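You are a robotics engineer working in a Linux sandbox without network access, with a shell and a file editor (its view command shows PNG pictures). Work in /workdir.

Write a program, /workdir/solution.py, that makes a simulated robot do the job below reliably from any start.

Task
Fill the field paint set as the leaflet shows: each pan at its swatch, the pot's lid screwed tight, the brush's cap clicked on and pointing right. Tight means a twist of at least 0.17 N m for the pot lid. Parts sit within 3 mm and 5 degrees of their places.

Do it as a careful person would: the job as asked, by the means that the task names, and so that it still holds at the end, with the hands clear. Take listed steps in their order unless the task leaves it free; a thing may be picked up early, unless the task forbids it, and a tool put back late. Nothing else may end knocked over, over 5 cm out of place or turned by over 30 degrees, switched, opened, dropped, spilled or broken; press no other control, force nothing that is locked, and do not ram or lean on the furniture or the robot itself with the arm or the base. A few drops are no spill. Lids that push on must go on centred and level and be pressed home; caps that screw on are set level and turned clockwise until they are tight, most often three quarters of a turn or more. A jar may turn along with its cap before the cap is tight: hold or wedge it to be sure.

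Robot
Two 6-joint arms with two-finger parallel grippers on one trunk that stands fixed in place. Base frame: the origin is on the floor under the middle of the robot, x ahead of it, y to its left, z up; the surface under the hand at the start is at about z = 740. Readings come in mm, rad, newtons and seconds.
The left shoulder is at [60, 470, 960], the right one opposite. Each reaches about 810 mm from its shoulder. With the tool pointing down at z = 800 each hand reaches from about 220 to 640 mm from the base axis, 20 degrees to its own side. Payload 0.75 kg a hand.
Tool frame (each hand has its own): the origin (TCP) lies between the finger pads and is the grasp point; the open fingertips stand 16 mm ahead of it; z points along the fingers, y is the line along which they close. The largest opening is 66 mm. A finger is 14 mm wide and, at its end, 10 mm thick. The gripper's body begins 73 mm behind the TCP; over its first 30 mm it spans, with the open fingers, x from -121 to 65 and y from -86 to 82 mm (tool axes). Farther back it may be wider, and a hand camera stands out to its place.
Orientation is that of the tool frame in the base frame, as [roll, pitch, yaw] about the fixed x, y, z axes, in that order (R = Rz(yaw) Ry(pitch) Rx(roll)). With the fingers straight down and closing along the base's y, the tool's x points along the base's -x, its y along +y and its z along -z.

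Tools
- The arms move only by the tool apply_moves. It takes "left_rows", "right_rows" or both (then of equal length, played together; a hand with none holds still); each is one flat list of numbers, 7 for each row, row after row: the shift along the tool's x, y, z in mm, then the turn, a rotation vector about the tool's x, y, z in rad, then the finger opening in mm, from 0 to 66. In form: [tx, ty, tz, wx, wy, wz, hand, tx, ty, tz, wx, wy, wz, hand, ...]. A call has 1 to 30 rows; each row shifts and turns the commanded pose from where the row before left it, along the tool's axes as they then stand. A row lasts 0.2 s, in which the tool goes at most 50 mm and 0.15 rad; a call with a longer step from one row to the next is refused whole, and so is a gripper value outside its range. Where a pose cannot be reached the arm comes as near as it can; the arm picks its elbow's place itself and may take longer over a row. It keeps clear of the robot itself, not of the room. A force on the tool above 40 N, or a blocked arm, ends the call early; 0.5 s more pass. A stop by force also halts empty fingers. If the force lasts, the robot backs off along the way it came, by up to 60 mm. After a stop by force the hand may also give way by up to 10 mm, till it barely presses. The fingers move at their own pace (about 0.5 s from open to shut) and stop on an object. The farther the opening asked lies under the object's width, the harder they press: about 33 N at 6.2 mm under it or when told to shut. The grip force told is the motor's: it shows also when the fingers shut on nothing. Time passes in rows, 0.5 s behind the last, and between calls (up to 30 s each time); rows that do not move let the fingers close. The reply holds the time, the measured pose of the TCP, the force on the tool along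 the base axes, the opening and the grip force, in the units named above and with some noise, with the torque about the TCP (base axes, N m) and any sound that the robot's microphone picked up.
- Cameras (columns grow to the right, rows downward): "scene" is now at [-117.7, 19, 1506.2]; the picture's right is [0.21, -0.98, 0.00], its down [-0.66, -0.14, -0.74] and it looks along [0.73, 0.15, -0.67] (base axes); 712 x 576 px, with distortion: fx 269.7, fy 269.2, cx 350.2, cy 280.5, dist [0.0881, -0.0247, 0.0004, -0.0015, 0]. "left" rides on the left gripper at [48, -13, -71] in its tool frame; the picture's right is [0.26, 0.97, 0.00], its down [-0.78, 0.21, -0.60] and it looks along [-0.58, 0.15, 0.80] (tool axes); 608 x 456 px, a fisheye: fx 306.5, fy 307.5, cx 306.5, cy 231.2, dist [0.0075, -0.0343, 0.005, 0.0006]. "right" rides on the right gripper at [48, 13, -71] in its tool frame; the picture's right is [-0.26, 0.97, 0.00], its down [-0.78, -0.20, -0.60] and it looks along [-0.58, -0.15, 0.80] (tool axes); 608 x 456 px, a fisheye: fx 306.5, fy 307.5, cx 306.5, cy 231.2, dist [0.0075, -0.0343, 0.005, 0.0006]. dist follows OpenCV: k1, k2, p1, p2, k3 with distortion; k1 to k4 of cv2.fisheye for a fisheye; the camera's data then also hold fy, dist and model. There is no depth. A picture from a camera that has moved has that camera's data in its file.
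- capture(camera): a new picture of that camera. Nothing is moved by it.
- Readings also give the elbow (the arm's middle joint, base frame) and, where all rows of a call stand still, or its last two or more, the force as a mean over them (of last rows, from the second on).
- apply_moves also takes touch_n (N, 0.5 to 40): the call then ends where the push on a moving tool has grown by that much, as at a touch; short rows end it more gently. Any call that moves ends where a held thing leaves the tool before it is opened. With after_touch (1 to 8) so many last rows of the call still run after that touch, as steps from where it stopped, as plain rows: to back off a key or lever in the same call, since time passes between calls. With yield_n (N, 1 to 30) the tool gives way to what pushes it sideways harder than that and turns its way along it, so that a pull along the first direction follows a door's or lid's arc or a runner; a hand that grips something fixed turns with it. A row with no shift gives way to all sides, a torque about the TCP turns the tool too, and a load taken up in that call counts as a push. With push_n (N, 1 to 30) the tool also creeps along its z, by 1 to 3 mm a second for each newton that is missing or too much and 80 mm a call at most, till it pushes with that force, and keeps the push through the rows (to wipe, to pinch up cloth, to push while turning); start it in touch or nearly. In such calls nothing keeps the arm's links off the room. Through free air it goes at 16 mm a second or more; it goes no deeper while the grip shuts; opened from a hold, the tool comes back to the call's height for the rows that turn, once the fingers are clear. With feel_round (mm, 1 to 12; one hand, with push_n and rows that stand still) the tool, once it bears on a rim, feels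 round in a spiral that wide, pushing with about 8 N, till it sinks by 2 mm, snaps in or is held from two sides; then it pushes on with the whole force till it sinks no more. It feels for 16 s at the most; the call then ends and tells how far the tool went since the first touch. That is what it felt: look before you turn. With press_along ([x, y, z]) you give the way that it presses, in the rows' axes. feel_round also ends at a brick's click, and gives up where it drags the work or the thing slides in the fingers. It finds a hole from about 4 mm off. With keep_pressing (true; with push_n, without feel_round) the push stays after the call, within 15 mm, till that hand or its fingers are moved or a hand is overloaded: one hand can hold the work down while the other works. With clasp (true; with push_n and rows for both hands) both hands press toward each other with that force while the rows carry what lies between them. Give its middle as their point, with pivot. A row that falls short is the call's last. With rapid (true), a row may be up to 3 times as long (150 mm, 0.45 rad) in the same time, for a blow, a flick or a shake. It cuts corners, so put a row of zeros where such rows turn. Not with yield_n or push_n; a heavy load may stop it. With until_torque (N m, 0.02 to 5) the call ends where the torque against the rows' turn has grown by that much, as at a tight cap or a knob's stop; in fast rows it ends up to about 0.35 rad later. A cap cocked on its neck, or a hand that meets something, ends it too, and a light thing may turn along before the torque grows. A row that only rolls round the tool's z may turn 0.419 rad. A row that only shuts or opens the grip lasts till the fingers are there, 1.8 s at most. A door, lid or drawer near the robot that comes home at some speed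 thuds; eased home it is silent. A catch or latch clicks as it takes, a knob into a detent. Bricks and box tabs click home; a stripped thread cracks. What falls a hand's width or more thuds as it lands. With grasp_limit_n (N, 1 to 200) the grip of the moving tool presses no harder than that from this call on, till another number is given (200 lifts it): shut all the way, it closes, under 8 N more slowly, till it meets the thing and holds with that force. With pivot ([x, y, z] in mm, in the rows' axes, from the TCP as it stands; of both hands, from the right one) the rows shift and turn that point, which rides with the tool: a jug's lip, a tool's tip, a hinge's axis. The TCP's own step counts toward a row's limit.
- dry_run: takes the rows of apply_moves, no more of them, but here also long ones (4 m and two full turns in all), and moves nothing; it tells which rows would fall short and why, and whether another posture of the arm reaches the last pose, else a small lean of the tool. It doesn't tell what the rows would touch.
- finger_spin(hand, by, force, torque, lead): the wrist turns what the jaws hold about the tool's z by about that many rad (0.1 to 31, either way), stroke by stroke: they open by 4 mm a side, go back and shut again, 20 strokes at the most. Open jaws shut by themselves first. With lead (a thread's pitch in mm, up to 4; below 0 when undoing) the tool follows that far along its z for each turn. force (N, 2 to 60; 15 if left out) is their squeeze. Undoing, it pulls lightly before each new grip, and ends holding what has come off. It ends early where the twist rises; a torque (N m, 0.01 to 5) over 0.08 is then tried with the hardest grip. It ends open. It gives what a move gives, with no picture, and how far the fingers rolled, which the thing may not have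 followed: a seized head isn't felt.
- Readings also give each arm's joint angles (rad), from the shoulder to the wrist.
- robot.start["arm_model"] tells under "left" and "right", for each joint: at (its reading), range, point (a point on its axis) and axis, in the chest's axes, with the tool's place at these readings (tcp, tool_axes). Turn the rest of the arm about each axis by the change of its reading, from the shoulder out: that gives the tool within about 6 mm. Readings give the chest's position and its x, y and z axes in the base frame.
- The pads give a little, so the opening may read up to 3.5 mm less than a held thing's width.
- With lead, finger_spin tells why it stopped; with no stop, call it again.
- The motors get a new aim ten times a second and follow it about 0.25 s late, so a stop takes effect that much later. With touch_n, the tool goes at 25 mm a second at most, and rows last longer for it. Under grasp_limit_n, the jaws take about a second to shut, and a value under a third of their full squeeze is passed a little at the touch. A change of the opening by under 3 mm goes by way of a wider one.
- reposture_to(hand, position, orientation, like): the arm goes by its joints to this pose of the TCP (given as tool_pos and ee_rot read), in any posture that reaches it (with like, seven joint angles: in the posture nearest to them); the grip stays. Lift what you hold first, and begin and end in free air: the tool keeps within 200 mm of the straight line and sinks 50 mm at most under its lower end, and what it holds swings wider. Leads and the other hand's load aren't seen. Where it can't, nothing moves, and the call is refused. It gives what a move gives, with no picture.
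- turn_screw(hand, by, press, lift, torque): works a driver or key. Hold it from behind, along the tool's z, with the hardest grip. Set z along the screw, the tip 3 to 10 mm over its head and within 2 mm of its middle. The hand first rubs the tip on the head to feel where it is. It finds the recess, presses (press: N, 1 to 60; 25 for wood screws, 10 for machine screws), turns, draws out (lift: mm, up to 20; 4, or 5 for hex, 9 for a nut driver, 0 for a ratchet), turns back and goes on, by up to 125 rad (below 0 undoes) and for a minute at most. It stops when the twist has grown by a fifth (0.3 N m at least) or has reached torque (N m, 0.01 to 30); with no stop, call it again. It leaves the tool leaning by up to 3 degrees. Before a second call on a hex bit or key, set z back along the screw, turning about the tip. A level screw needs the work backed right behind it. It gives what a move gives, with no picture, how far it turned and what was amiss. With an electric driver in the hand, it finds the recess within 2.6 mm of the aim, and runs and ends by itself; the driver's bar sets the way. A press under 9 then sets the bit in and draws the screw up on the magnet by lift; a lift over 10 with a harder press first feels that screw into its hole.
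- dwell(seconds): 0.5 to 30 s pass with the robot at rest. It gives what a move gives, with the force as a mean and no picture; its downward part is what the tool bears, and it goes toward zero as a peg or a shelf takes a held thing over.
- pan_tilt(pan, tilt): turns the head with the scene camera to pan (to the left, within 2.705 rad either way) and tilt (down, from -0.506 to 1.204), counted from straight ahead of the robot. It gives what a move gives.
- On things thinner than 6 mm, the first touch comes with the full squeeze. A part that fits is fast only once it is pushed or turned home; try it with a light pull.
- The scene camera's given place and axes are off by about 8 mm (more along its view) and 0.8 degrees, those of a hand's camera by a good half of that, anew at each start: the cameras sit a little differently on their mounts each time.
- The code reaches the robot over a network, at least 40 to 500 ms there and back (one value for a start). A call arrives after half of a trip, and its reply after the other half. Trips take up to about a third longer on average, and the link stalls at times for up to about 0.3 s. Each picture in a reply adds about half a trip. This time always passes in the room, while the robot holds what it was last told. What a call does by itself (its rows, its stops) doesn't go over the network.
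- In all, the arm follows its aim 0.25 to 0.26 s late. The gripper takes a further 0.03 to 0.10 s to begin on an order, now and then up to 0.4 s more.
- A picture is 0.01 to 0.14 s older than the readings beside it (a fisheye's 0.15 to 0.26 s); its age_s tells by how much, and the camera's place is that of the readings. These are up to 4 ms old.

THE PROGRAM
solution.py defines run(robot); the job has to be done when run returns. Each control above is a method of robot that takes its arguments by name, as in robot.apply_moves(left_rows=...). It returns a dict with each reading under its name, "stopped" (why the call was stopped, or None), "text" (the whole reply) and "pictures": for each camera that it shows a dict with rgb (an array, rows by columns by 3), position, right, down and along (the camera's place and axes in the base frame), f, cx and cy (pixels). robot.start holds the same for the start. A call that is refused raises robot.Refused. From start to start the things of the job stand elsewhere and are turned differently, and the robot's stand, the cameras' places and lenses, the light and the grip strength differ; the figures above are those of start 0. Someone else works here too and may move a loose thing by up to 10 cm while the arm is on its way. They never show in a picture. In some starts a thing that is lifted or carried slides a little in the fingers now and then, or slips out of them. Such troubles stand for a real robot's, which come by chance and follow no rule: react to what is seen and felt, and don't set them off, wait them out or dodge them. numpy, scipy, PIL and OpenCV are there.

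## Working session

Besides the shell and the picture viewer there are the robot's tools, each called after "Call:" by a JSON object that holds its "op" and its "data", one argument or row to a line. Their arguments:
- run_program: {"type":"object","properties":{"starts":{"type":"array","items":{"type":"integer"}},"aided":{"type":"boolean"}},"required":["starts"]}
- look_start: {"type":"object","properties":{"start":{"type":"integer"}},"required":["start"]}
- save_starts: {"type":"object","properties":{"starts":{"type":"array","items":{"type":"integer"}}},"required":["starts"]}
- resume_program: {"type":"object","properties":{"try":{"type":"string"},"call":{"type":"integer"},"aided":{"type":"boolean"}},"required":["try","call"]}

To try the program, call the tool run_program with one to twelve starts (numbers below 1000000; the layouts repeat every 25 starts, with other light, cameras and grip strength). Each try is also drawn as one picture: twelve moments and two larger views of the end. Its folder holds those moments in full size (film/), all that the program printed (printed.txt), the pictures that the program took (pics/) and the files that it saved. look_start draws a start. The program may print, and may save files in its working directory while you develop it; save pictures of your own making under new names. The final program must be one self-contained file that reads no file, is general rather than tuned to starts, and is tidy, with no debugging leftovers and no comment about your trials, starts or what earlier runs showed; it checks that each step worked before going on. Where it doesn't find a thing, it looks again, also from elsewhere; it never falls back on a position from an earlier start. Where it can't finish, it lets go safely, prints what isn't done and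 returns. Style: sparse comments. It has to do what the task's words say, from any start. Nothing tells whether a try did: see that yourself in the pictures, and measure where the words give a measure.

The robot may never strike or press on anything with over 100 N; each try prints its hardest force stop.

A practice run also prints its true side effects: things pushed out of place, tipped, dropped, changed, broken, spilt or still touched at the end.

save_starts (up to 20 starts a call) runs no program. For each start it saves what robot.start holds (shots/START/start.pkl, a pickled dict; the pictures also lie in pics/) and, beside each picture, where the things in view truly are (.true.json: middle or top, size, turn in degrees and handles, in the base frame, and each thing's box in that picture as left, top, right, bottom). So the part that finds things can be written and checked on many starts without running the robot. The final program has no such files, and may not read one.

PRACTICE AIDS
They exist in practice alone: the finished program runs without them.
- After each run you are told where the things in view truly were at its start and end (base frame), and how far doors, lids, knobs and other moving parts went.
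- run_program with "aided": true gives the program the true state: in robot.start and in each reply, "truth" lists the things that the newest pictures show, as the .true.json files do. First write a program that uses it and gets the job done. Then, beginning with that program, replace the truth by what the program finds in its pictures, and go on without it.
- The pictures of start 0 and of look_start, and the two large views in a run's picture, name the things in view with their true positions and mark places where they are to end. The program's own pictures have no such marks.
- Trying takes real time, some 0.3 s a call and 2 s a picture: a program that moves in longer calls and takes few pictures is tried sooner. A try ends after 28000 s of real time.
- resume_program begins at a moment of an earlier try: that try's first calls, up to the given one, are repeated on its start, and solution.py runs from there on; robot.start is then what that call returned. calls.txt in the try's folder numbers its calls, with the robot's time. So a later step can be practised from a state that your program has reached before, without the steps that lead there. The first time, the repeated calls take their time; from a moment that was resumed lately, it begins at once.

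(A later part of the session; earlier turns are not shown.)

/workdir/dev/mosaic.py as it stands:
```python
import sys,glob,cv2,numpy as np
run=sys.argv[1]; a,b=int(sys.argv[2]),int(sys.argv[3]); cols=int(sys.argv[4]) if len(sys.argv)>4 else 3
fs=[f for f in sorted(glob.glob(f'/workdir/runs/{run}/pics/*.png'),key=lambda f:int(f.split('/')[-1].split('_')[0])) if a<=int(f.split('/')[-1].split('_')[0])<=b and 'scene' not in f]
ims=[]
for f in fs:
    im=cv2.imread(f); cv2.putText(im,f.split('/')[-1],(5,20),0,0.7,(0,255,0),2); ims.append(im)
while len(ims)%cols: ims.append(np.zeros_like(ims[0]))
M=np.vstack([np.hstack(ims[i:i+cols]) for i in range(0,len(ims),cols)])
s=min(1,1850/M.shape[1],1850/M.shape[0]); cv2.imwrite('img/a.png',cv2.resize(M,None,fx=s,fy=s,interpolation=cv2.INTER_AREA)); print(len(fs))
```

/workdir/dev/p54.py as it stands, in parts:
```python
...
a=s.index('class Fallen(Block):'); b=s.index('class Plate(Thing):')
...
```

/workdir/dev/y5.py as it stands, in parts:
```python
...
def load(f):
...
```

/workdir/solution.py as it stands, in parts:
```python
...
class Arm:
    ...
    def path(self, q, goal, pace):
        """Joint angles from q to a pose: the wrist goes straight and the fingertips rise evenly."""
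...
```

```bash
cd /workdir/dev; export OMP_NUM_THREADS=1 OPENBLAS_NUM_THREADS=1
ls ../runs/052_start444/pics | wc -l; ls ../runs/052_start444/pics | head -8
awk '$2<900' ../runs/052_start444/calls.txt | awk '{print $4}' | sort | uniq -c
cat > m53.py <<'EOF'
import glob,json,numpy as np,os
run='/workdir/runs/052_start444'
t={}
for l in open(run+'/calls.txt'):
    p=l.split(); t[int(p[0])]=(float(p[1]),p[3])
caps=[k for k in t if t[k][1]=='capture']
fs=sorted(glob.glob(run+'/pics/*.png'),key=lambda f:int(os.path.basename(f).split('_')[0]))
print(len(caps),len(fs))
for f in fs[:110]:
    j=f[:-4]+'.json'
    if not os.path.exists(j): print(os.path.basename(f)); continue
    d=json.load(open(j)); n=int(os.path.basename(f).split('_')[0])
    p=np.array(d['position']); a=np.array(d['along']); hit=p+a*(760-p[2])/a[2]
    print(os.path.basename(f), p.round(0), hit[:2].round(0))
EOF
timeout 60 python3 m53.py; sed -n '/    def set_up/,/    def fill/p' ../solution.py | head -150
```

```text
394
000_left.json
000_left.png
000_right.json
000_right.png
000_scene.json
000_scene.png
004_left.json
004_left.png
    224 apply_moves
    129 capture
194 197
000_scene.png [-136.   -2. 1479.] [263. -14.]
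000_left.png [ 347.  127. 1036.] [543. 181.]
000_right.png [ 264. -156. 1155.] [ 546. -235.]
004_left.png [339.  52. 977.] [462. -52.]
006_left.png [ 296.   24. 1018.] [ 429. -112.]
009_left.png [237. -32. 951.] [456. -65.]
011_left.png [370.  74. 945.] [ 371. -147.]
014_left.png [278.  55. 895.] [ 430. -133.]
016_left.png [327.  22. 949.] [415. -73.]
020_right.png [ 272. -145. 1014.] [416. -25.]
023_right.png [228. -48. 949.] [ 439. -114.]
026_right.png [ 383. -193.  943.] [330.  21.]
028_right.png [ 253. -174.  893.] [422.  -6.]
031_right.png [ 315. -140.  951.] [399. -67.]
035_left.png [436.  98. 979.] [599. 161.]
038_left.png [227. 148. 983.] [405. 163.]
041_left.png [426.  27. 946.] [719.  -3.]
044_left.png [507. 226. 984.] [651. 335.]
046_left.png [293. 269. 983.] [451. 353.]
050_right.png [ 529. -234.  971.] [623. -75.]
053_right.png [455. -13. 853.] [641. -96.]
055_right.png [431.  -6. 858.] [578. -76.]
061_right.png [432.  -6. 846.] [558. -65.]
064_right.png [354. -35. 875.] [394. 108.]
076_right.png [354. -33. 882.] [393. 102.]
078_right.png [ 471. -186.  872.] [478. -35.]
084_right.png [ 468. -185.  855.] [474. -60.]
086_right.png [354. -49. 882.] [391.  66.]
097_right.png [352. -45. 884.] [390.  60.]
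107_right.png [353. -31. 890.] [391.  52.]
122_right.png [ 345. -168.  981.] [ 499. -209.]
124_right.png [ 254. -124.  979.] [ 412. -131.]
126_right.png [ 441. -238.  979.] [ 575. -319.]
128_right.png [ 450. -102.  974.] [627. -98.]
131_right.png [315.  -8. 980.] [472.  -7.]
133_right.png [ 532. -208.  978.] [ 666. -289.]
136_right.png [429. -36. 942.] [690.   3.]
138_right.png [ 262. -325.  979.] [ 394. -410.]
140_right.png [ 511. -341.  979.] [ 619. -453.]
143_right.png [226. -20. 978.] [381.   2.]
145_right.png [ 511. -152.  959.] [ 727. -176.]
149_left.png [346. 190. 985.] [403.  35.]
151_left.png [490. 154. 972.] [671.  43.]
153_left.png [308. 307. 986.] [389. 164.]
155_left.png [269. 190. 986.] [298.  28.]
158_left.png [520. 351. 986.] [651. 250.]
161_right.png [ 375. -111.  978.] [ 527. -146.]
163_right.png [ 390. -316.  841.] [ 441. -136.]
166_right.png [ 350. -246.  978.] [ 499. -187.]
168_right.png [ 264. -281.  978.] [ 409. -211.]
170_right.png [ 385. -163.  977.] [526. -89.]
172_right.png [ 389. -312.  840.] [ 439. -137.]
174_right.png [ 388. -282.  977.] [ 465. -137.]
177_right.png [ 418. -313.  837.] [ 418. -136.]
179_right.png [ 392. -224.  890.] [ 414. -188.]
186_right.png [ 346. -193.  980.] [ 496. -245.]
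188_right.png [ 410. -198.  885.] [ 418. -228.]
190_right.png [ 422. -197.  890.] [ 407. -228.]
196_right.png [ 420. -197.  878.] [ 405. -225.]
205_right.png [ 534. -288.  814.] [-745. 1549.]
207_right.png [ 409. -241.  980.] [ 563. -191.]
209_right.png [ 392. -152.  848.] [ 536. -274.]
211_right.png [ 468. -227.  894.] [ 472. -201.]
218_right.png [ 443. -280.  978.] [ 533. -141.]
220_right.png [ 387. -156.  852.] [ 539. -279.]
222_right.png [ 407. -188.  978.] [ 551. -250.]
225_right.png [ 285. -173.  979.] [ 438. -204.]
227_right.png [ 482. -128.  974.] [ 647. -192.]
229_right.png [ 507. -288.  979.] [ 629. -387.]
231_right.png [373. -58. 980.] [528. -80.]
233_right.png [227. -74. 979.] [384. -61.]
235_right.png [457. -58. 940.] [717. -38.]
238_right.png [ 533. -208.  976.] [ 664. -288.]
240_right.png [ 262. -324.  980.] [ 395. -409.]
242_right.png [366. -31. 973.] [537.   8.]
244_right.png [256. -16. 979.] [412.  -0.]
247_left.png [491. 153. 975.] [675.  39.]
250_left.png [374. 188. 983.] [437.  40.]
252_left.png [307. 308. 986.] [385. 165.]
254_left.png [520. 352. 985.] [649. 252.]
256_left.png [350. 130. 986.] [396. -28.]
259_right.png [ 514. -369.  980.] [ 618. -488.]
261_right.png [ 316. -222.  978.] [ 463. -276.]
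264_right.png [ 232. -158.  852.] [ 382. -286.]
266_right.png [ 265. -255.  977.] [ 403. -178.]
268_right.png [ 275. -146.  978.] [398. -43.]
270_right.png [ 381. -216.  978.] [ 529. -155.]
272_right.png [ 388. -157.  847.] [ 535. -270.]
276_right.png [ 443. -280.  978.] [ 533. -140.]
279_right.png [ 507. -316.  856.] [ 451. -101.]
281_right.png [ 407. -188.  979.] [ 552. -249.]
283_right.png [ 284. -173.  979.] [ 438. -203.]
285_right.png [ 483. -128.  974.] [ 646. -192.]
287_right.png [ 507. -289.  980.] [ 629. -388.]
289_right.png [375. -57. 979.] [530. -80.]
291_right.png [226. -74. 978.] [382. -61.]
293_right.png [457. -58. 940.] [719. -36.]
296_right.png [ 261. -324.  980.] [ 395. -411.]
298_right.png [ 533. -208.  979.] [ 666. -289.]
300_right.png [364. -30. 972.] [534.  10.]
302_right.png [255. -16. 978.] [411.  -0.]
305_left.png [489. 153. 975.] [674.  38.]
307_left.png [373. 188. 986.] [438.  39.]
309_left.png [308. 307. 986.] [387. 162.]
312_left.png [520. 350. 986.] [650. 250.]
314_left.png [350. 130. 986.] [397. -28.]
317_right.png [ 514. -368.  979.] [ 617. -487.]
319_right.png [ 316. -223.  979.] [ 463. -276.]
321_right.png [ 163. -268.  979.] [ 320. -288.]
323_right.png [ 436. -107.  978.] [ 583. -152.]
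    def set_up(self):
        scene, views = self.scene, []
        for arm in self.arms:
            for _ in range(3):
                if scene.base is None:
                    self.seek_base([arm])
                if self.calibrate(arm, views):
                    break
                scene.base = None
            else:
                raise Trouble(f'the {arm.side} arm could not be calibrated')
        views = [view.arm.view(view.picture, view.q, view.width) for view in views]
        for view in chain(views, self.lookouts(self.arms, MIDDLE, views)):
            self.notice(view, [thing for thing in scene.things if thing.seen_from > 220])
            if all(thing.pose is not None for thing in scene.things):
                break
        scene.note_furniture()

    def see_base(self, view):
        scene = self.scene
        guess = None if scene.base is None else flat(*scene.base[:2, 3], BASE_Z, yaw_of(scene.base))
        fit = find_base(view, guess, [thing for thing in scene.standing() if thing.placed])
        if fit:
            scene.move_base(fit.pose)
        return fit is not None

    def seek_base(self, arms):
        near = MIDDLE if self.scene.base is None else self.scene.base[:3, 3]
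        if not any(self.see_base(view) for view in self.lookouts(arms, near)):
            raise Trouble('the base was not found')

    def notice(self, view, things):
        """Looks for loose things; a nearer sighting, or a plain one elsewhere, replaces the last."""
        scene = self.scene
        for thing in sorted(things, key=lambda thing: isinstance(thing, Block)):
            clear = view.blind_to(scene.look_alikes(thing), 0) if isinstance(thing, Block) else view
            fit = None if thing.placed else thing.find(clear, scene.base)
            if fit:
                elsewhere = thing.pose is not None and apart(fit.pose, thing.pose) > 25
                nearer = norm(view.eye - fit.pose[:3, 3]) < thing.seen_from
                if fit.share > min(0.9, thing.share) if elsewhere else nearer:
                    thing.update(fit, view)
        if {scene.eraser, scene.plate} <= set(scene.standing()) and gaps(scene.eraser.pose[:3, 3], scene.plate.box) < 4:
            scene.eraser.lose()

    def spot(self, view, thing):
        """Finds a thing where it was, or else anywhere in the picture."""
        fit = thing.settle(view, thing.pose, self.scene.base, thing.pose[2, 3] - thing.size[2] / 2)
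        stayed = fit.share > 0.85 and fit.seen > 0.7 and alike(fit.pose, thing.pose, 8, np.pi)
        if thing.accepts(view, fit) or stayed and not thing.is_another(view, fit.pose):
            thing.update(fit, view)
        else:
            thing.lose()
            self.notice(view, [thing])

    def seek(self, thing, *guises):
        """Looks outward from where a thing was last seen, every fourth time over the whole table.

        Gives the clearest guise that it shows in, or itself.
        """
        thing.searches += 1
        views = self.lookouts(self.arms, MIDDLE if thing.last_seen is None else thing.last_seen)
        for view in islice(views, None if thing.searches % 4 == 1 else 8):
            self.see_base(view)
            self.notice(view, [thing, *guises])
            seen = [guise for guise in guises if guise.pose is not None and guise.share > guise.clarity]
            if seen:
                thing.lose()
                return max(seen, key=lambda guise: guise.share)
            if thing.pose is not None:
                return thing
        raise Trouble(f'the {thing.name} was not found')

    def see_load(self, view, *guesses):
        """Finds how the hand holds its load, and blanks the load out of the view."""
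        thing = view.arm.load
        fit = max((thing.fit_in_hand(view, held) for held in guesses or [thing.held]), key=lambda fit: fit.quality)
        if fit.share < thing.least_held:
            raise Trouble(f'the {thing.name} was not made out in the hand')
        thing.held = inv(view.hand) @ fit.pose
        view.free = view.without([carry(fit.pose, thing.solid)], 4)

    def sits(self, view, thing):
        """Whether the picture shows the thing in its place."""
        seat = self.scene.base @ thing.seat
        fits = [thing.fit(view, seat @ outcome, thing.leeway, (5, 4, 3, 2, 2)) for outcome in thing.outcomes()]
        fit = max(fits, key=lambda fit: fit.quality + 0.04 * thing.fits_in(inv(seat) @ fit.pose))
        off = inv(seat) @ fit.pose
        thing.pose, thing.last_seen = fit.pose, fit.pose[:3, 3]
        clear = fit.share > thing.clarity and fit.seen > 0.4
        thing.placed = clear and thing.fits_in(off) and not thing.is_another(view, fit.pose)
        return thing.placed

    # handling

    def hover_over(self, thing):
        """Brings a hand over a thing, till a look from there changes nothing in the plan."""
        scene, looked = self.scene, None
        for _ in range(6):
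            if thing.pose is None:
                self.seek(thing)
            if thing.two_faced and not thing.front_seen:
                self.find_front(thing)
            cost, arm, grip, rest = scene.plan(thing)
            shift = scene.room_for(thing, grip)
            if shift is not None and self.draw_base(shift):
                continue
            if cost > HOPELESS:
                thing.lose()
                raise Trouble(f'no way was found to bring the {thing.name} to its place')
            hover = raised(thing.pose @ grip, HOVER)
            if arm is looked and alike(arm.pose, hover, 14, 0.17):
                return arm, grip, rest
            arm.opening = OPEN
            self.travel(arm, hover)
            view = arm.look()
            if on_base(scene.base, thing.pose):
                self.see_base(view)
            self.spot(view, thing)
            self.notice(view, [other for other in scene.pans if other is not thing])
            looked = None if thing.pose is None else arm
        raise Trouble(f'the {thing.name} was not seen at rest')

    def draw_base(self, shift):
        """Slides the base over the mat by the plate that is seated in it. Tells whether a hand could get at that."""
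        scene, plate = self.scene, self.scene.plate
        grips = scene.grips(plate)
        costs = np.array([scene.taking(arm, plate, plate.pose, grips) + plate.awkwardness(grips)
                          + scene.effort(arm, shifted(plate.pose, shift + UP * 30) @ grips, OPEN) for arm in self.arms])
        if costs.min() > HOPELESS:
            return False
        arm, grip = self.arms[costs.min(1).argmin()], grips[costs.min(0).argmin()]
        arm.opening = OPEN
        self.travel(arm, raised(plate.pose @ grip, HOVER))
        if self.inspect(arm, plate):
            self.seize(arm, plate, grip)
            start, press = arm.pose, 1.0
            for share in (0.35, 0.7, 1):
                self.move(arm, shifted(start, share * shift - UP * press), pace=2, touching=True)
                press += max(0, arm.pose[2, 3] - start[2, 3] - 1)
            scene.move_base(shifted(scene.base, (arm.pose - start)[:3, 3] * (1, 1, 0)))
            self.release(arm)
            self.inspect(arm, plate)
        self.place(plate)
        return True

    def seize(self, arm, thing, grip):
        goal, width = thing.pose @ grip, thing.widths(grip)
        arm.opening = min(OPEN, thing.spans(grip) + PLAY)
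        self.move(arm, raised(goal, thing.size[2] - thing.bite + 8), pace=14, rest=0)
```

```bash
cd /workdir/dev; export OMP_NUM_THREADS=1 OPENBLAS_NUM_THREADS=1
cat > m54.py <<'EOF'
import sys,cv2,numpy as np,glob
run=sys.argv[1]; ns=[int(x) for x in sys.argv[2:]]
ims=[]
for n in ns:
    f=[f for f in glob.glob(f'/workdir/runs/{run}/pics/{n:03d}_*.png') if 'scene' not in f][0]
    im=cv2.imread(f); cv2.putText(im,f.split('/')[-1],(5,20),0,0.7,(0,255,0),2); ims.append(im)
while len(ims)%3: ims.append(np.zeros_like(ims[0]))
cv2.imwrite('img/a.png',np.vstack([np.hstack(ims[i:i+3]) for i in range(0,len(ims),3)]))
EOF
timeout 60 python3 m54.py 052_start444 76 86 107 122 163 179 196 205 209 211 220 279; sed 's/m53/x/; s/fs\[:110\]/fs[110:150]/' m53.py > m55.py; timeout 60 python3 m55.py
```

```text
194 197
326_right.png [ 590. -334.  971.] [ 711. -460.]
328_right.png [ 540. -198.  956.] [ 751. -242.]
331_left.png [541. 156. 934.] [732. -64.]
333_left.png [288. 417. 985.] [408. 304.]
335_left.png [455. 434. 986.] [596. 352.]
337_left.png [261. 281. 986.] [314. 124.]
339_left.png [227. 448. 986.] [349. 339.]
343_right.png [ 409. -241.  979.] [ 563. -193.]
345_right.png [ 511. -313.  846.] [ 459. -119.]
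347_right.png [ 444. -280.  978.] [ 532. -141.]
349_right.png [ 512. -311.  848.] [ 453. -115.]
351_right.png [ 464. -224.  896.] [ 468. -197.]
356_right.png [ 466. -225.  878.] [ 468. -202.]
364_right.png [ 460. -207.  829.] [541. 223.]
366_right.png [ 405. -109.  980.] [ 556. -149.]
368_right.png [ 461. -183.  872.] [491. -37.]
373_right.png [ 458. -182.  855.] [483. -60.]
375_right.png [352. -44. 884.] [390.  72.]
386_right.png [351. -41. 888.] [388.  67.]
388_right.png [506. -69. 846.] [630. 214.]
393_right.png [505. -69. 829.] [599. 147.]
395_right.png [369. -90. 860.] [395. 110.]
406_right.png [372. -90. 866.] [400. 123.]
408_right.png [ 462. -227.  882.] [ 482. -104.]
413_right.png [ 460. -227.  862.] [ 476. -128.]
415_right.png [355. -76. 890.] [391.  13.]
424_right.png [348. -70. 894.] [384.  20.]
426_right.png [ 446. -118.  882.] [500.  -9.]
432_right.png [ 444. -116.  862.] [487. -27.]
434_right.png [376. -98. 891.] [385. -11.]
442_right.png [378. -96. 897.] [386.  -6.]
444_right.png [ 462. -183.  878.] [ 573. -161.]
452_right.png [ 464. -181.  864.] [ 561. -161.]
454_right.png [ 356. -115.  891.] [391. -33.]
466_right.png [ 354. -117.  896.] [391. -25.]
468_right.png [398.  13. 862.] [540. 111.]
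473_right.png [400.  12. 846.] [519.  94.]
475_right.png [ 377. -160.  877.] [392. -23.]
486_right.png [ 376. -160.  883.] [393. -16.]
488_right.png [ 531. -170.  862.] [552.  17.]
```

View /workdir/dev/img/a.png

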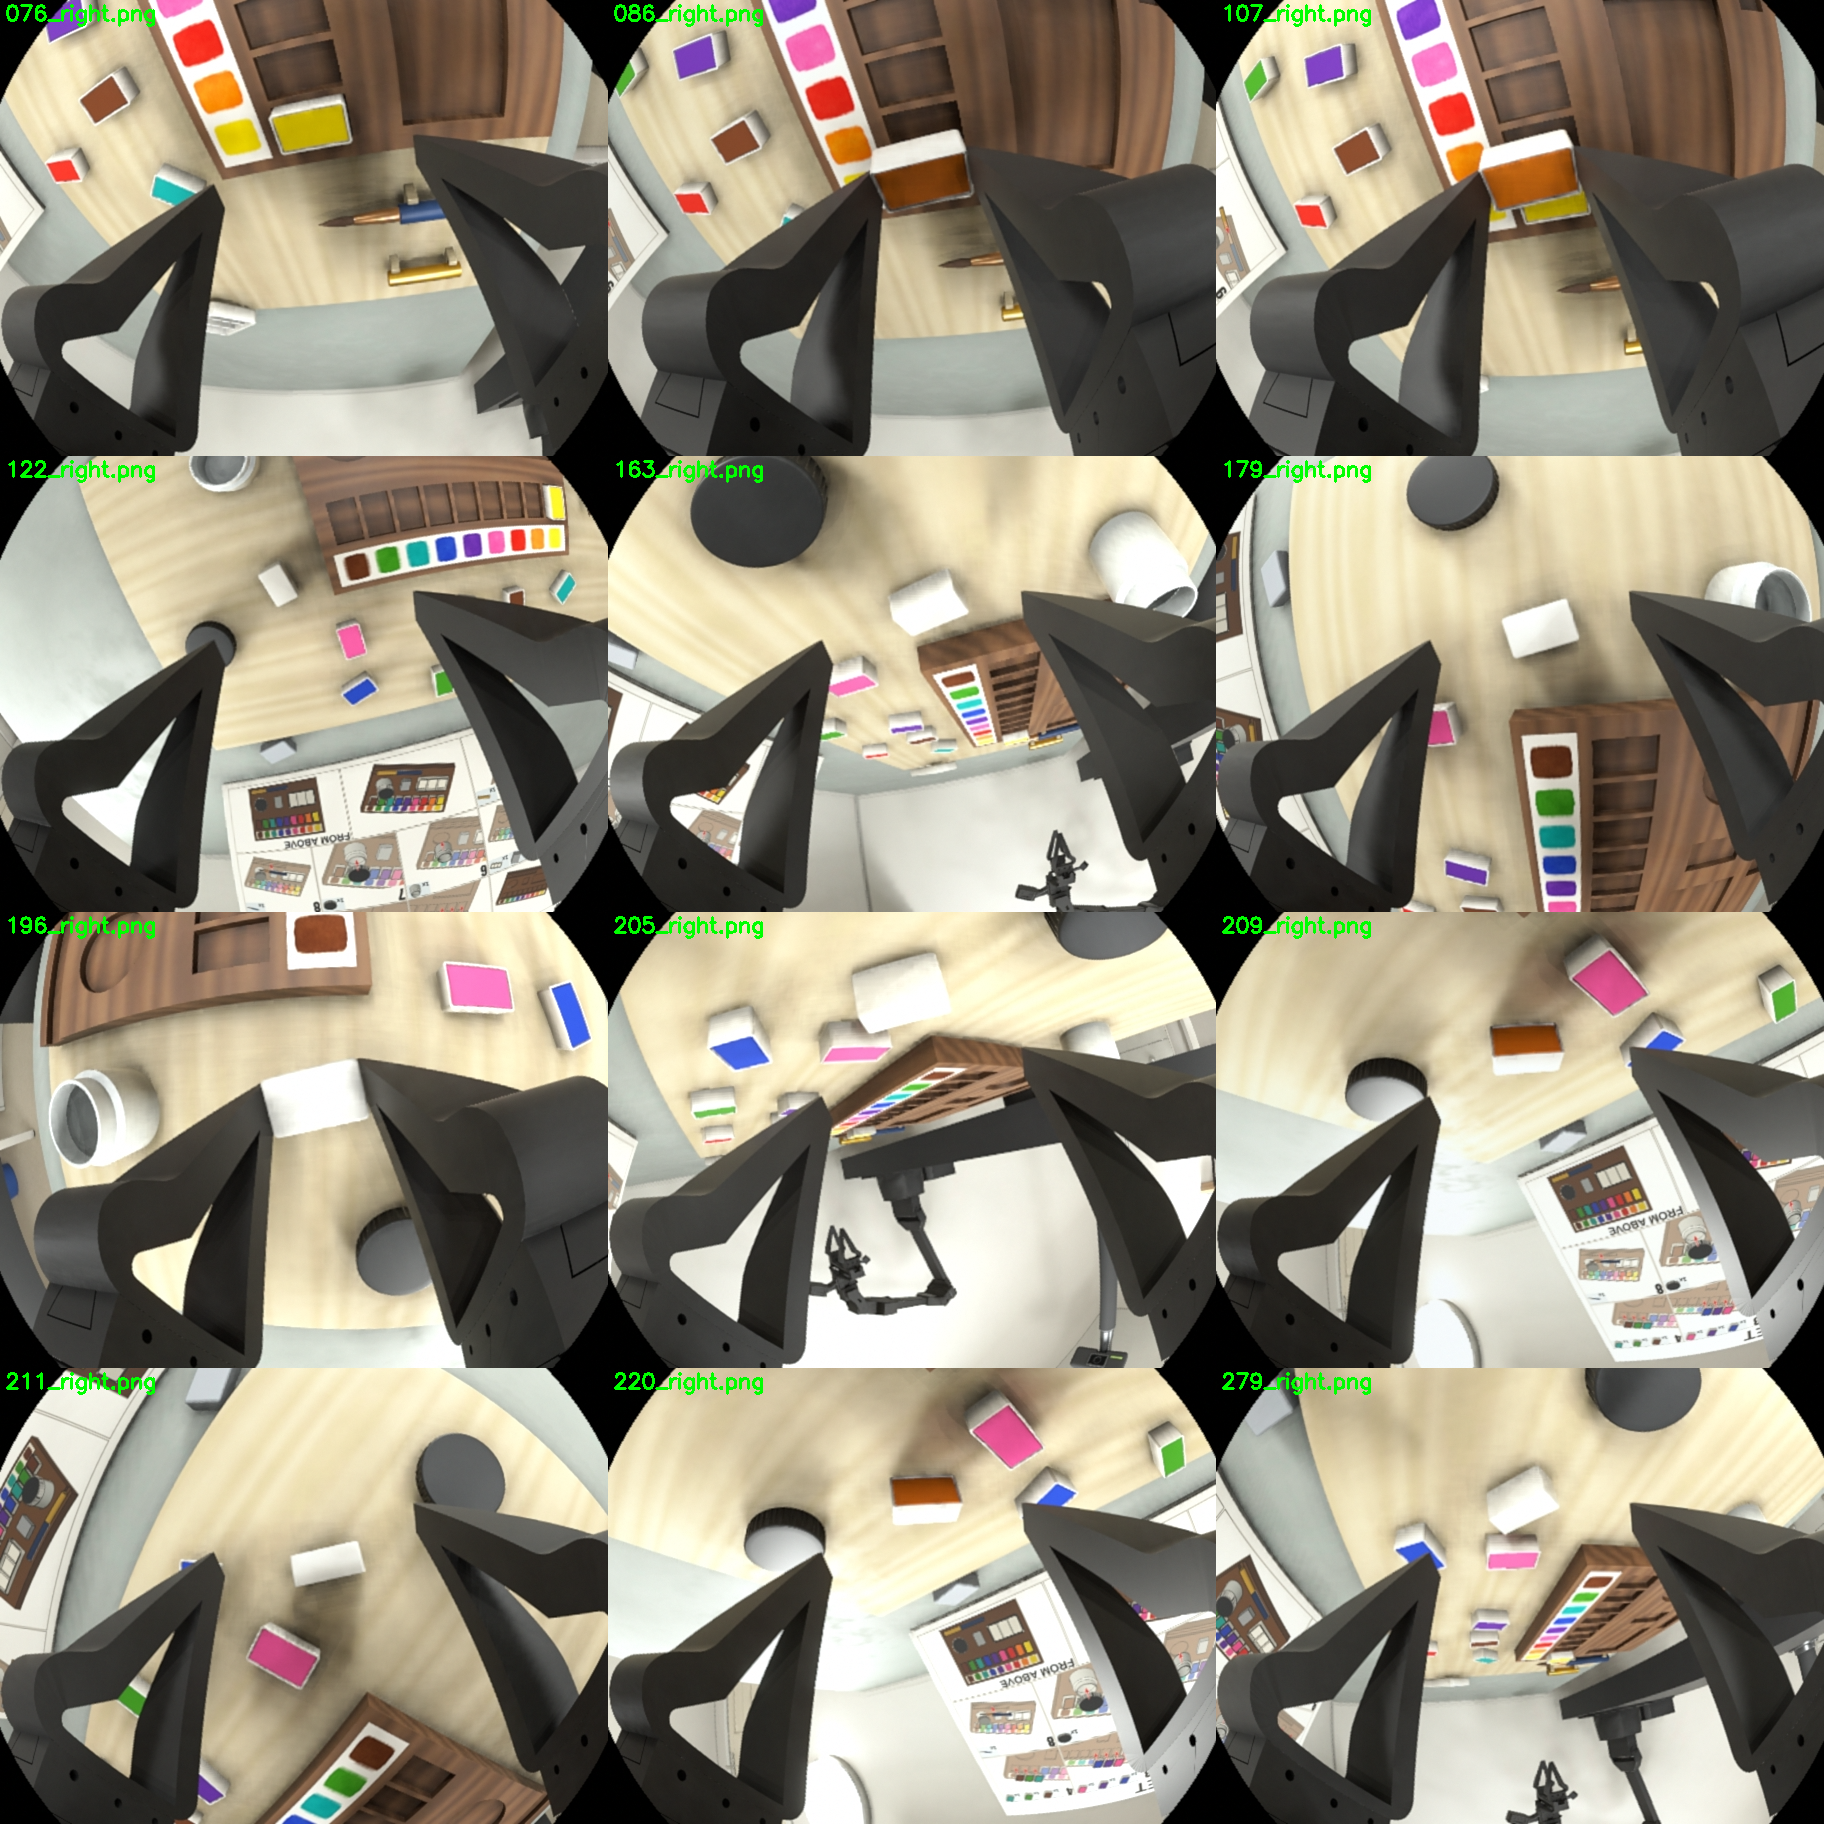

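```bash
cd /workdir/dev; export OMP_NUM_THREADS=1 OPENBLAS_NUM_THREADS=1
cat > m56.py <<'EOF'
import glob,json,numpy as np,os
for s in range(436,448):
    run=f'/workdir/runs/052_start{s}'
    fs=sorted(glob.glob(run+'/pics/*.json'),key=lambda f:int(os.path.basename(f).split('_')[0]))
    high=[]
    for f in fs:
        d=json.load(open(f)); n=int(os.path.basename(f).split('_')[0])
        if n>55 and d['position'][2]>935: high.append(n)
    print(s,len(fs),high if s!=444 else [h for h in high if h>366])
EOF
timeout 100 python3 m56.py; grep -n "def fill" -A45 ../solution.py | tail -75
```

```text
436 109 []
437 107 []
438 103 []
439 107 [57, 59, 62, 65, 67]
440 111 [518, 522, 524, 526]
441 108 [56]
442 111 [226]
443 100 []
444 197 []
445 102 []
446 106 []
447 96 []
721-    start = guess @ frame(move[:3], turn(move[3:]))
722-    edges = filled_edges(view, start, filling)
723-    if len(edges) < 60:
724-        return None
725-    fit = Fit(view, lambda eye: edges, start, (10, 10, 1, 0.004, 0.004, 0.05), (4, 4, 3, 2, 2))
726-    if fit.support > 60 and fit.share > 0.6 and swatches_agree(view, fit.pose, hidden(view, fit.pose, filling, 2)):
727-        return fit
728-    return None
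729-
730-
731-def find_base(view, guess=None, filling=()):
732-    fit = None if guess is None else fit_base(view, guess, filling, 6.0)
733-    if fit is None or fit.share < 0.75:
734-        guesses = [guess] * (guess is not None) + [base_from_swatches(view, *row, filling) for row in swatch_rows(view)]
735-        fits = [fit_base(view, start, filling, 1.5) for start in guesses]
736-        fit = max(filter(None, fits + [fit]), key=lambda f: f.support, default=None)
737-    return fit
738-
739-
740-def calibrate(arms, sightings):
741-    """Sets joint offsets and camera turns so that the base is seen level, at its height and at rest."""
742-    owner = np.array([arms.index(arm) for arm, _, _ in sightings])
743-    joints, seen = (np.array([sighting[i] for sighting in sightings]) for i in (1, 2))
744-    turned = [rotvec(arm.mount @ inv(arm.stated_mount)) for arm in arms]
745-
746-    def misses(x):
747-        poses = np.empty_like(seen)
748-        for i, (arm, part) in enumerate(zip(arms, x.reshape(2, 9))):
--
2280:    def fill(self):
2281-        """Puts in, in the leaflet's order, whatever is not yet in."""
2282-        scene = self.scene
2283-        for thing in scene.pans + [scene.eraser, scene.plate]:
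2284-            self.place(thing)
2285-        if self.place(scene.pot) and scene.lid in scene.things and self.place(scene.lid):
2286-            scene.pot = scene.join(scene.pot, ShutPot())
2287-            self.place(scene.pot)
2288-        if self.place(scene.brush) and scene.cap in scene.things and self.place(scene.cap):
2289-            scene.brush = scene.join(scene.brush, CappedBrush())
2290-
2291-    def check(self):
2292-        """Looks the set over from near by; what is not seen in its place from any of three sides counts as out."""
2293-        scene = self.scene
2294-        doubtful = [thing for thing in scene.things if thing.placed]
2295-        while doubtful:
2296-            thing = doubtful[0]
2297-            for heading in (0, 55, -55):
2298-                group = [other.pose[:3, 3] for other in doubtful
2299-                         if apart(other.pose, thing.pose) < (10 if heading else 75)]
2300-                angles = [((heading + aside) * DEG, lean * DEG)
2301-                          for aside, lean in product((0, 20, -20), (0, 12, 24, 36))]
2302-                view = self.look_closely(np.mean(group, 0), angles)
2303-                if self.see_base(view):
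2304-                    doubtful = [other for other in doubtful if not self.confirms(view, other)]
2305-                else:
2306-                    self.seek_base([view.arm])
2307-                if thing not in doubtful:
2308-                    break
2309-            else:
2310-                thing.placed = False
2311-                doubtful.remove(thing)
2312-
2313-    def confirms(self, view, thing):
2314-        pose = thing.pose
2315-        if norm(view.eye - pose[:3, 3]) > 168:
2316-            return False
2317-        tall = [other for other in self.scene.standing(thing) if other.size[2] > 20 and apart(other.pose, pose) > 10]
2318-        sits = self.sits(view.blind_to(tall), thing)
2319-        thing.placed, thing.pose = True, thing.pose if sits else pose
2320-        return sits
2321-
2322-    def withdraw(self):
2323-        self.recover()
2324-        for arm in self.arms:
2325-            try:
```

```bash
cd /workdir/dev; export OMP_NUM_THREADS=1 OPENBLAS_NUM_THREADS=1
ls ../runs/052_start440/pics/*.png | xargs -n1 basename | sort -n | tail -22 | tr '\n' ' '; echo; ls ../runs/052_start442/pics/*.png | xargs -n1 basename | sort -n | awk -F_ '$1>195 && $1<260' | tr '\n' ' '; echo
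timeout 60 python3 mosaic.py 052_start440 470 560 4; cp img/a.png img/b.png; timeout 60 python3 mosaic.py 052_start442 205 245 4
```

```text
436_left.png 442_left.png 444_left.png 450_left.png 452_left.png 454_left.png 459_left.png 467_left.png 469_left.png 474_left.png 476_left.png 492_right.png 509_left.png 511_left.png 514_right.png 516_right.png 518_right.png 520_right.png 522_right.png 524_right.png 526_right.png 529_right.png 
201_right.png 203_right.png 208_right.png 211_right.png 220_right.png 224_left.png 226_left.png 228_left.png 230_left.png 236_left.png 243_left.png 246_left.png 253_left.png 255_left.png 
13
9
```

View /workdir/dev/img/b.png

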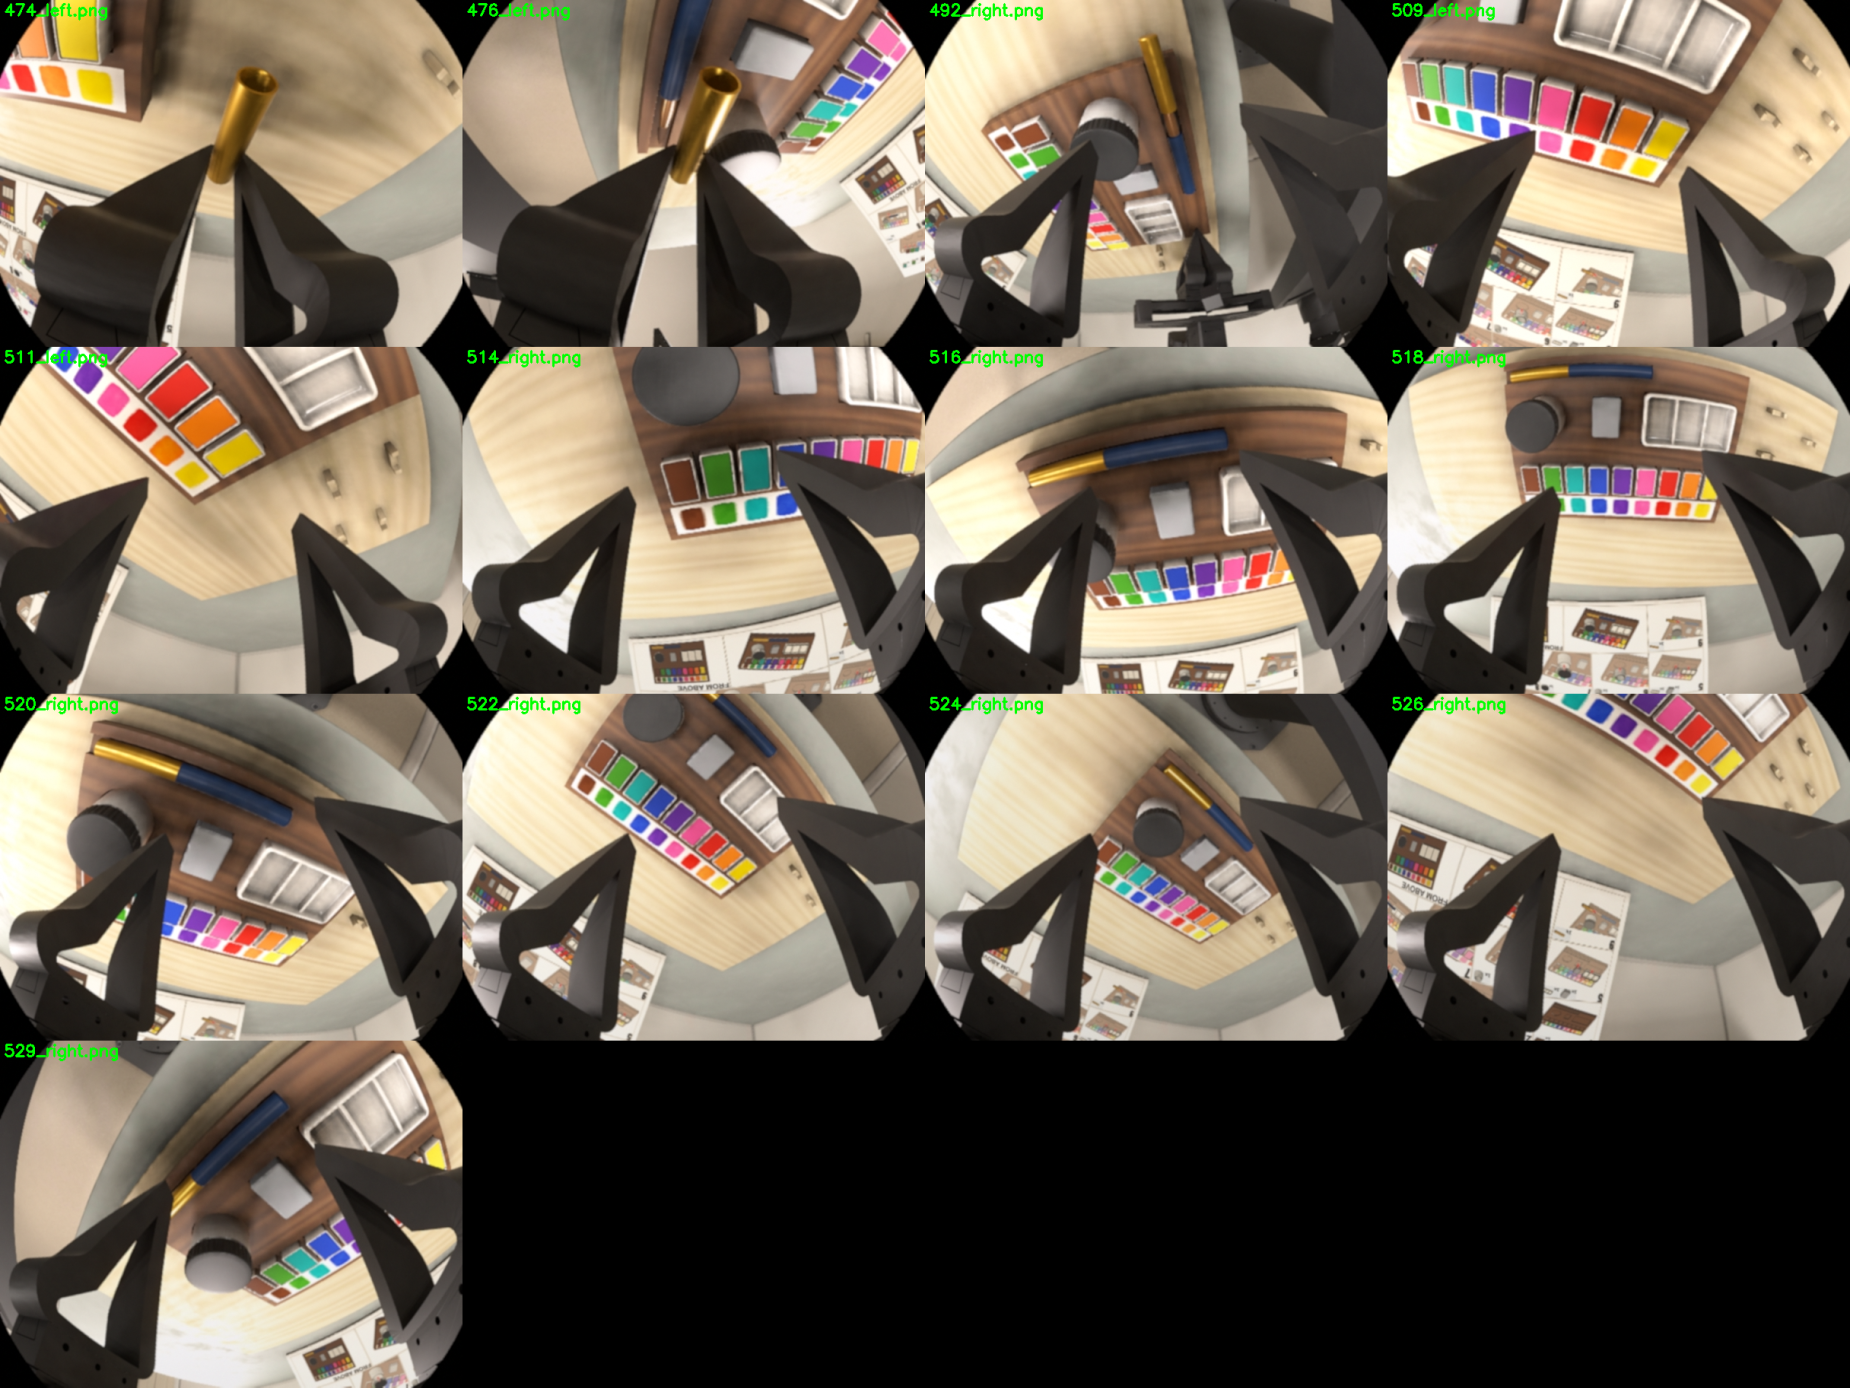

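View /workdir/dev/img/a.png

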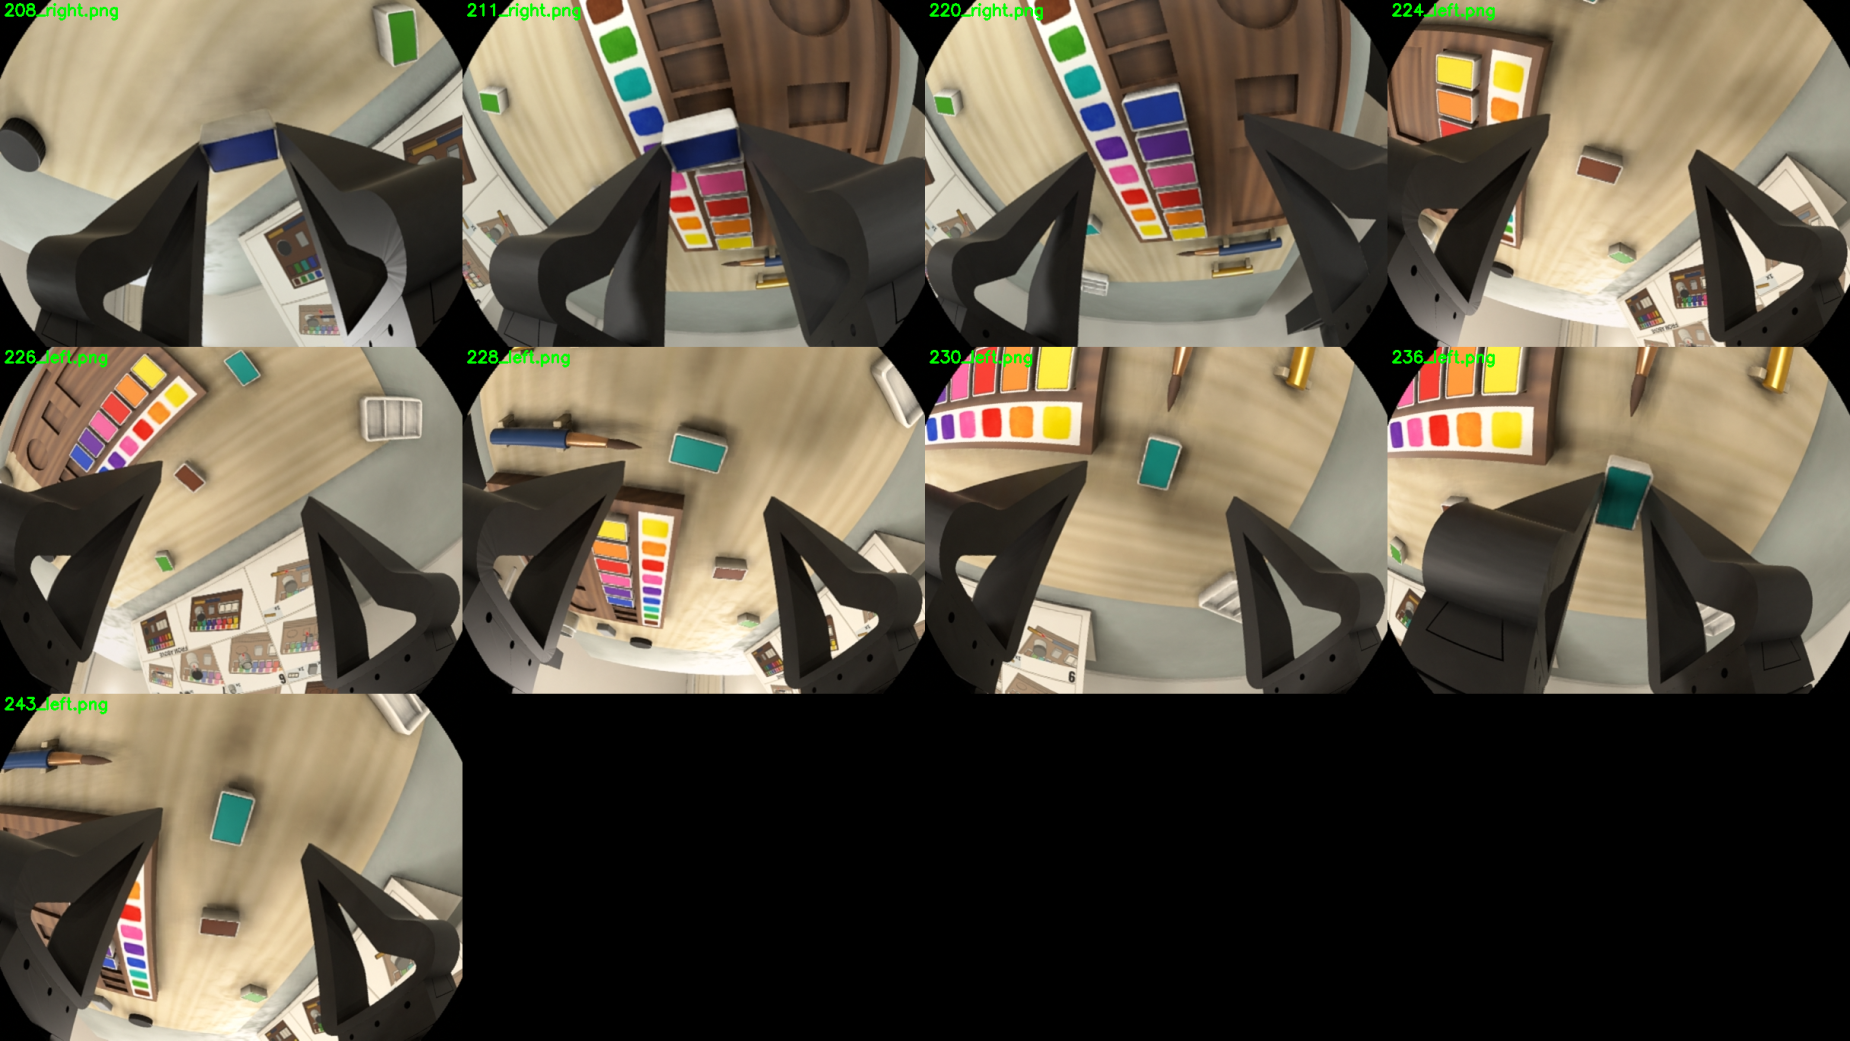

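```bash
cd /workdir; cmp solution.py runs/052_start447/solution.py && echo "solution.py is the version that was run"; grep -nE "open\(|truth|pickle|imwrite|imread|np\.load" solution.py; head -20 solution.py
```

```text
solution.py is the version that was run
"""Fills the field paint set: pans, eraser, mixing plate, pot and lid, brush and cap.

Lengths are in mm and poses are 4x4 matrices in the robot's base frame. A hand's pose is that
of its fingertips, and a thing's pose is that of its middle.
"""
from copy import copy
from functools import cached_property
from itertools import chain, islice, product

import cv2
import numpy as np
from scipy.optimize import least_squares
from scipy.spatial.transform import Rotation

inv, norm = np.linalg.inv, np.linalg.norm
DEG = np.pi / 180
UP = np.array([0.0, 0.0, 1.0])
TABLE_Z, MAT_Z, BASE_Z = 740.0, 751.0, 769.0
FIELD = (190.0, 700.0), (-480.0, 520.0)
```

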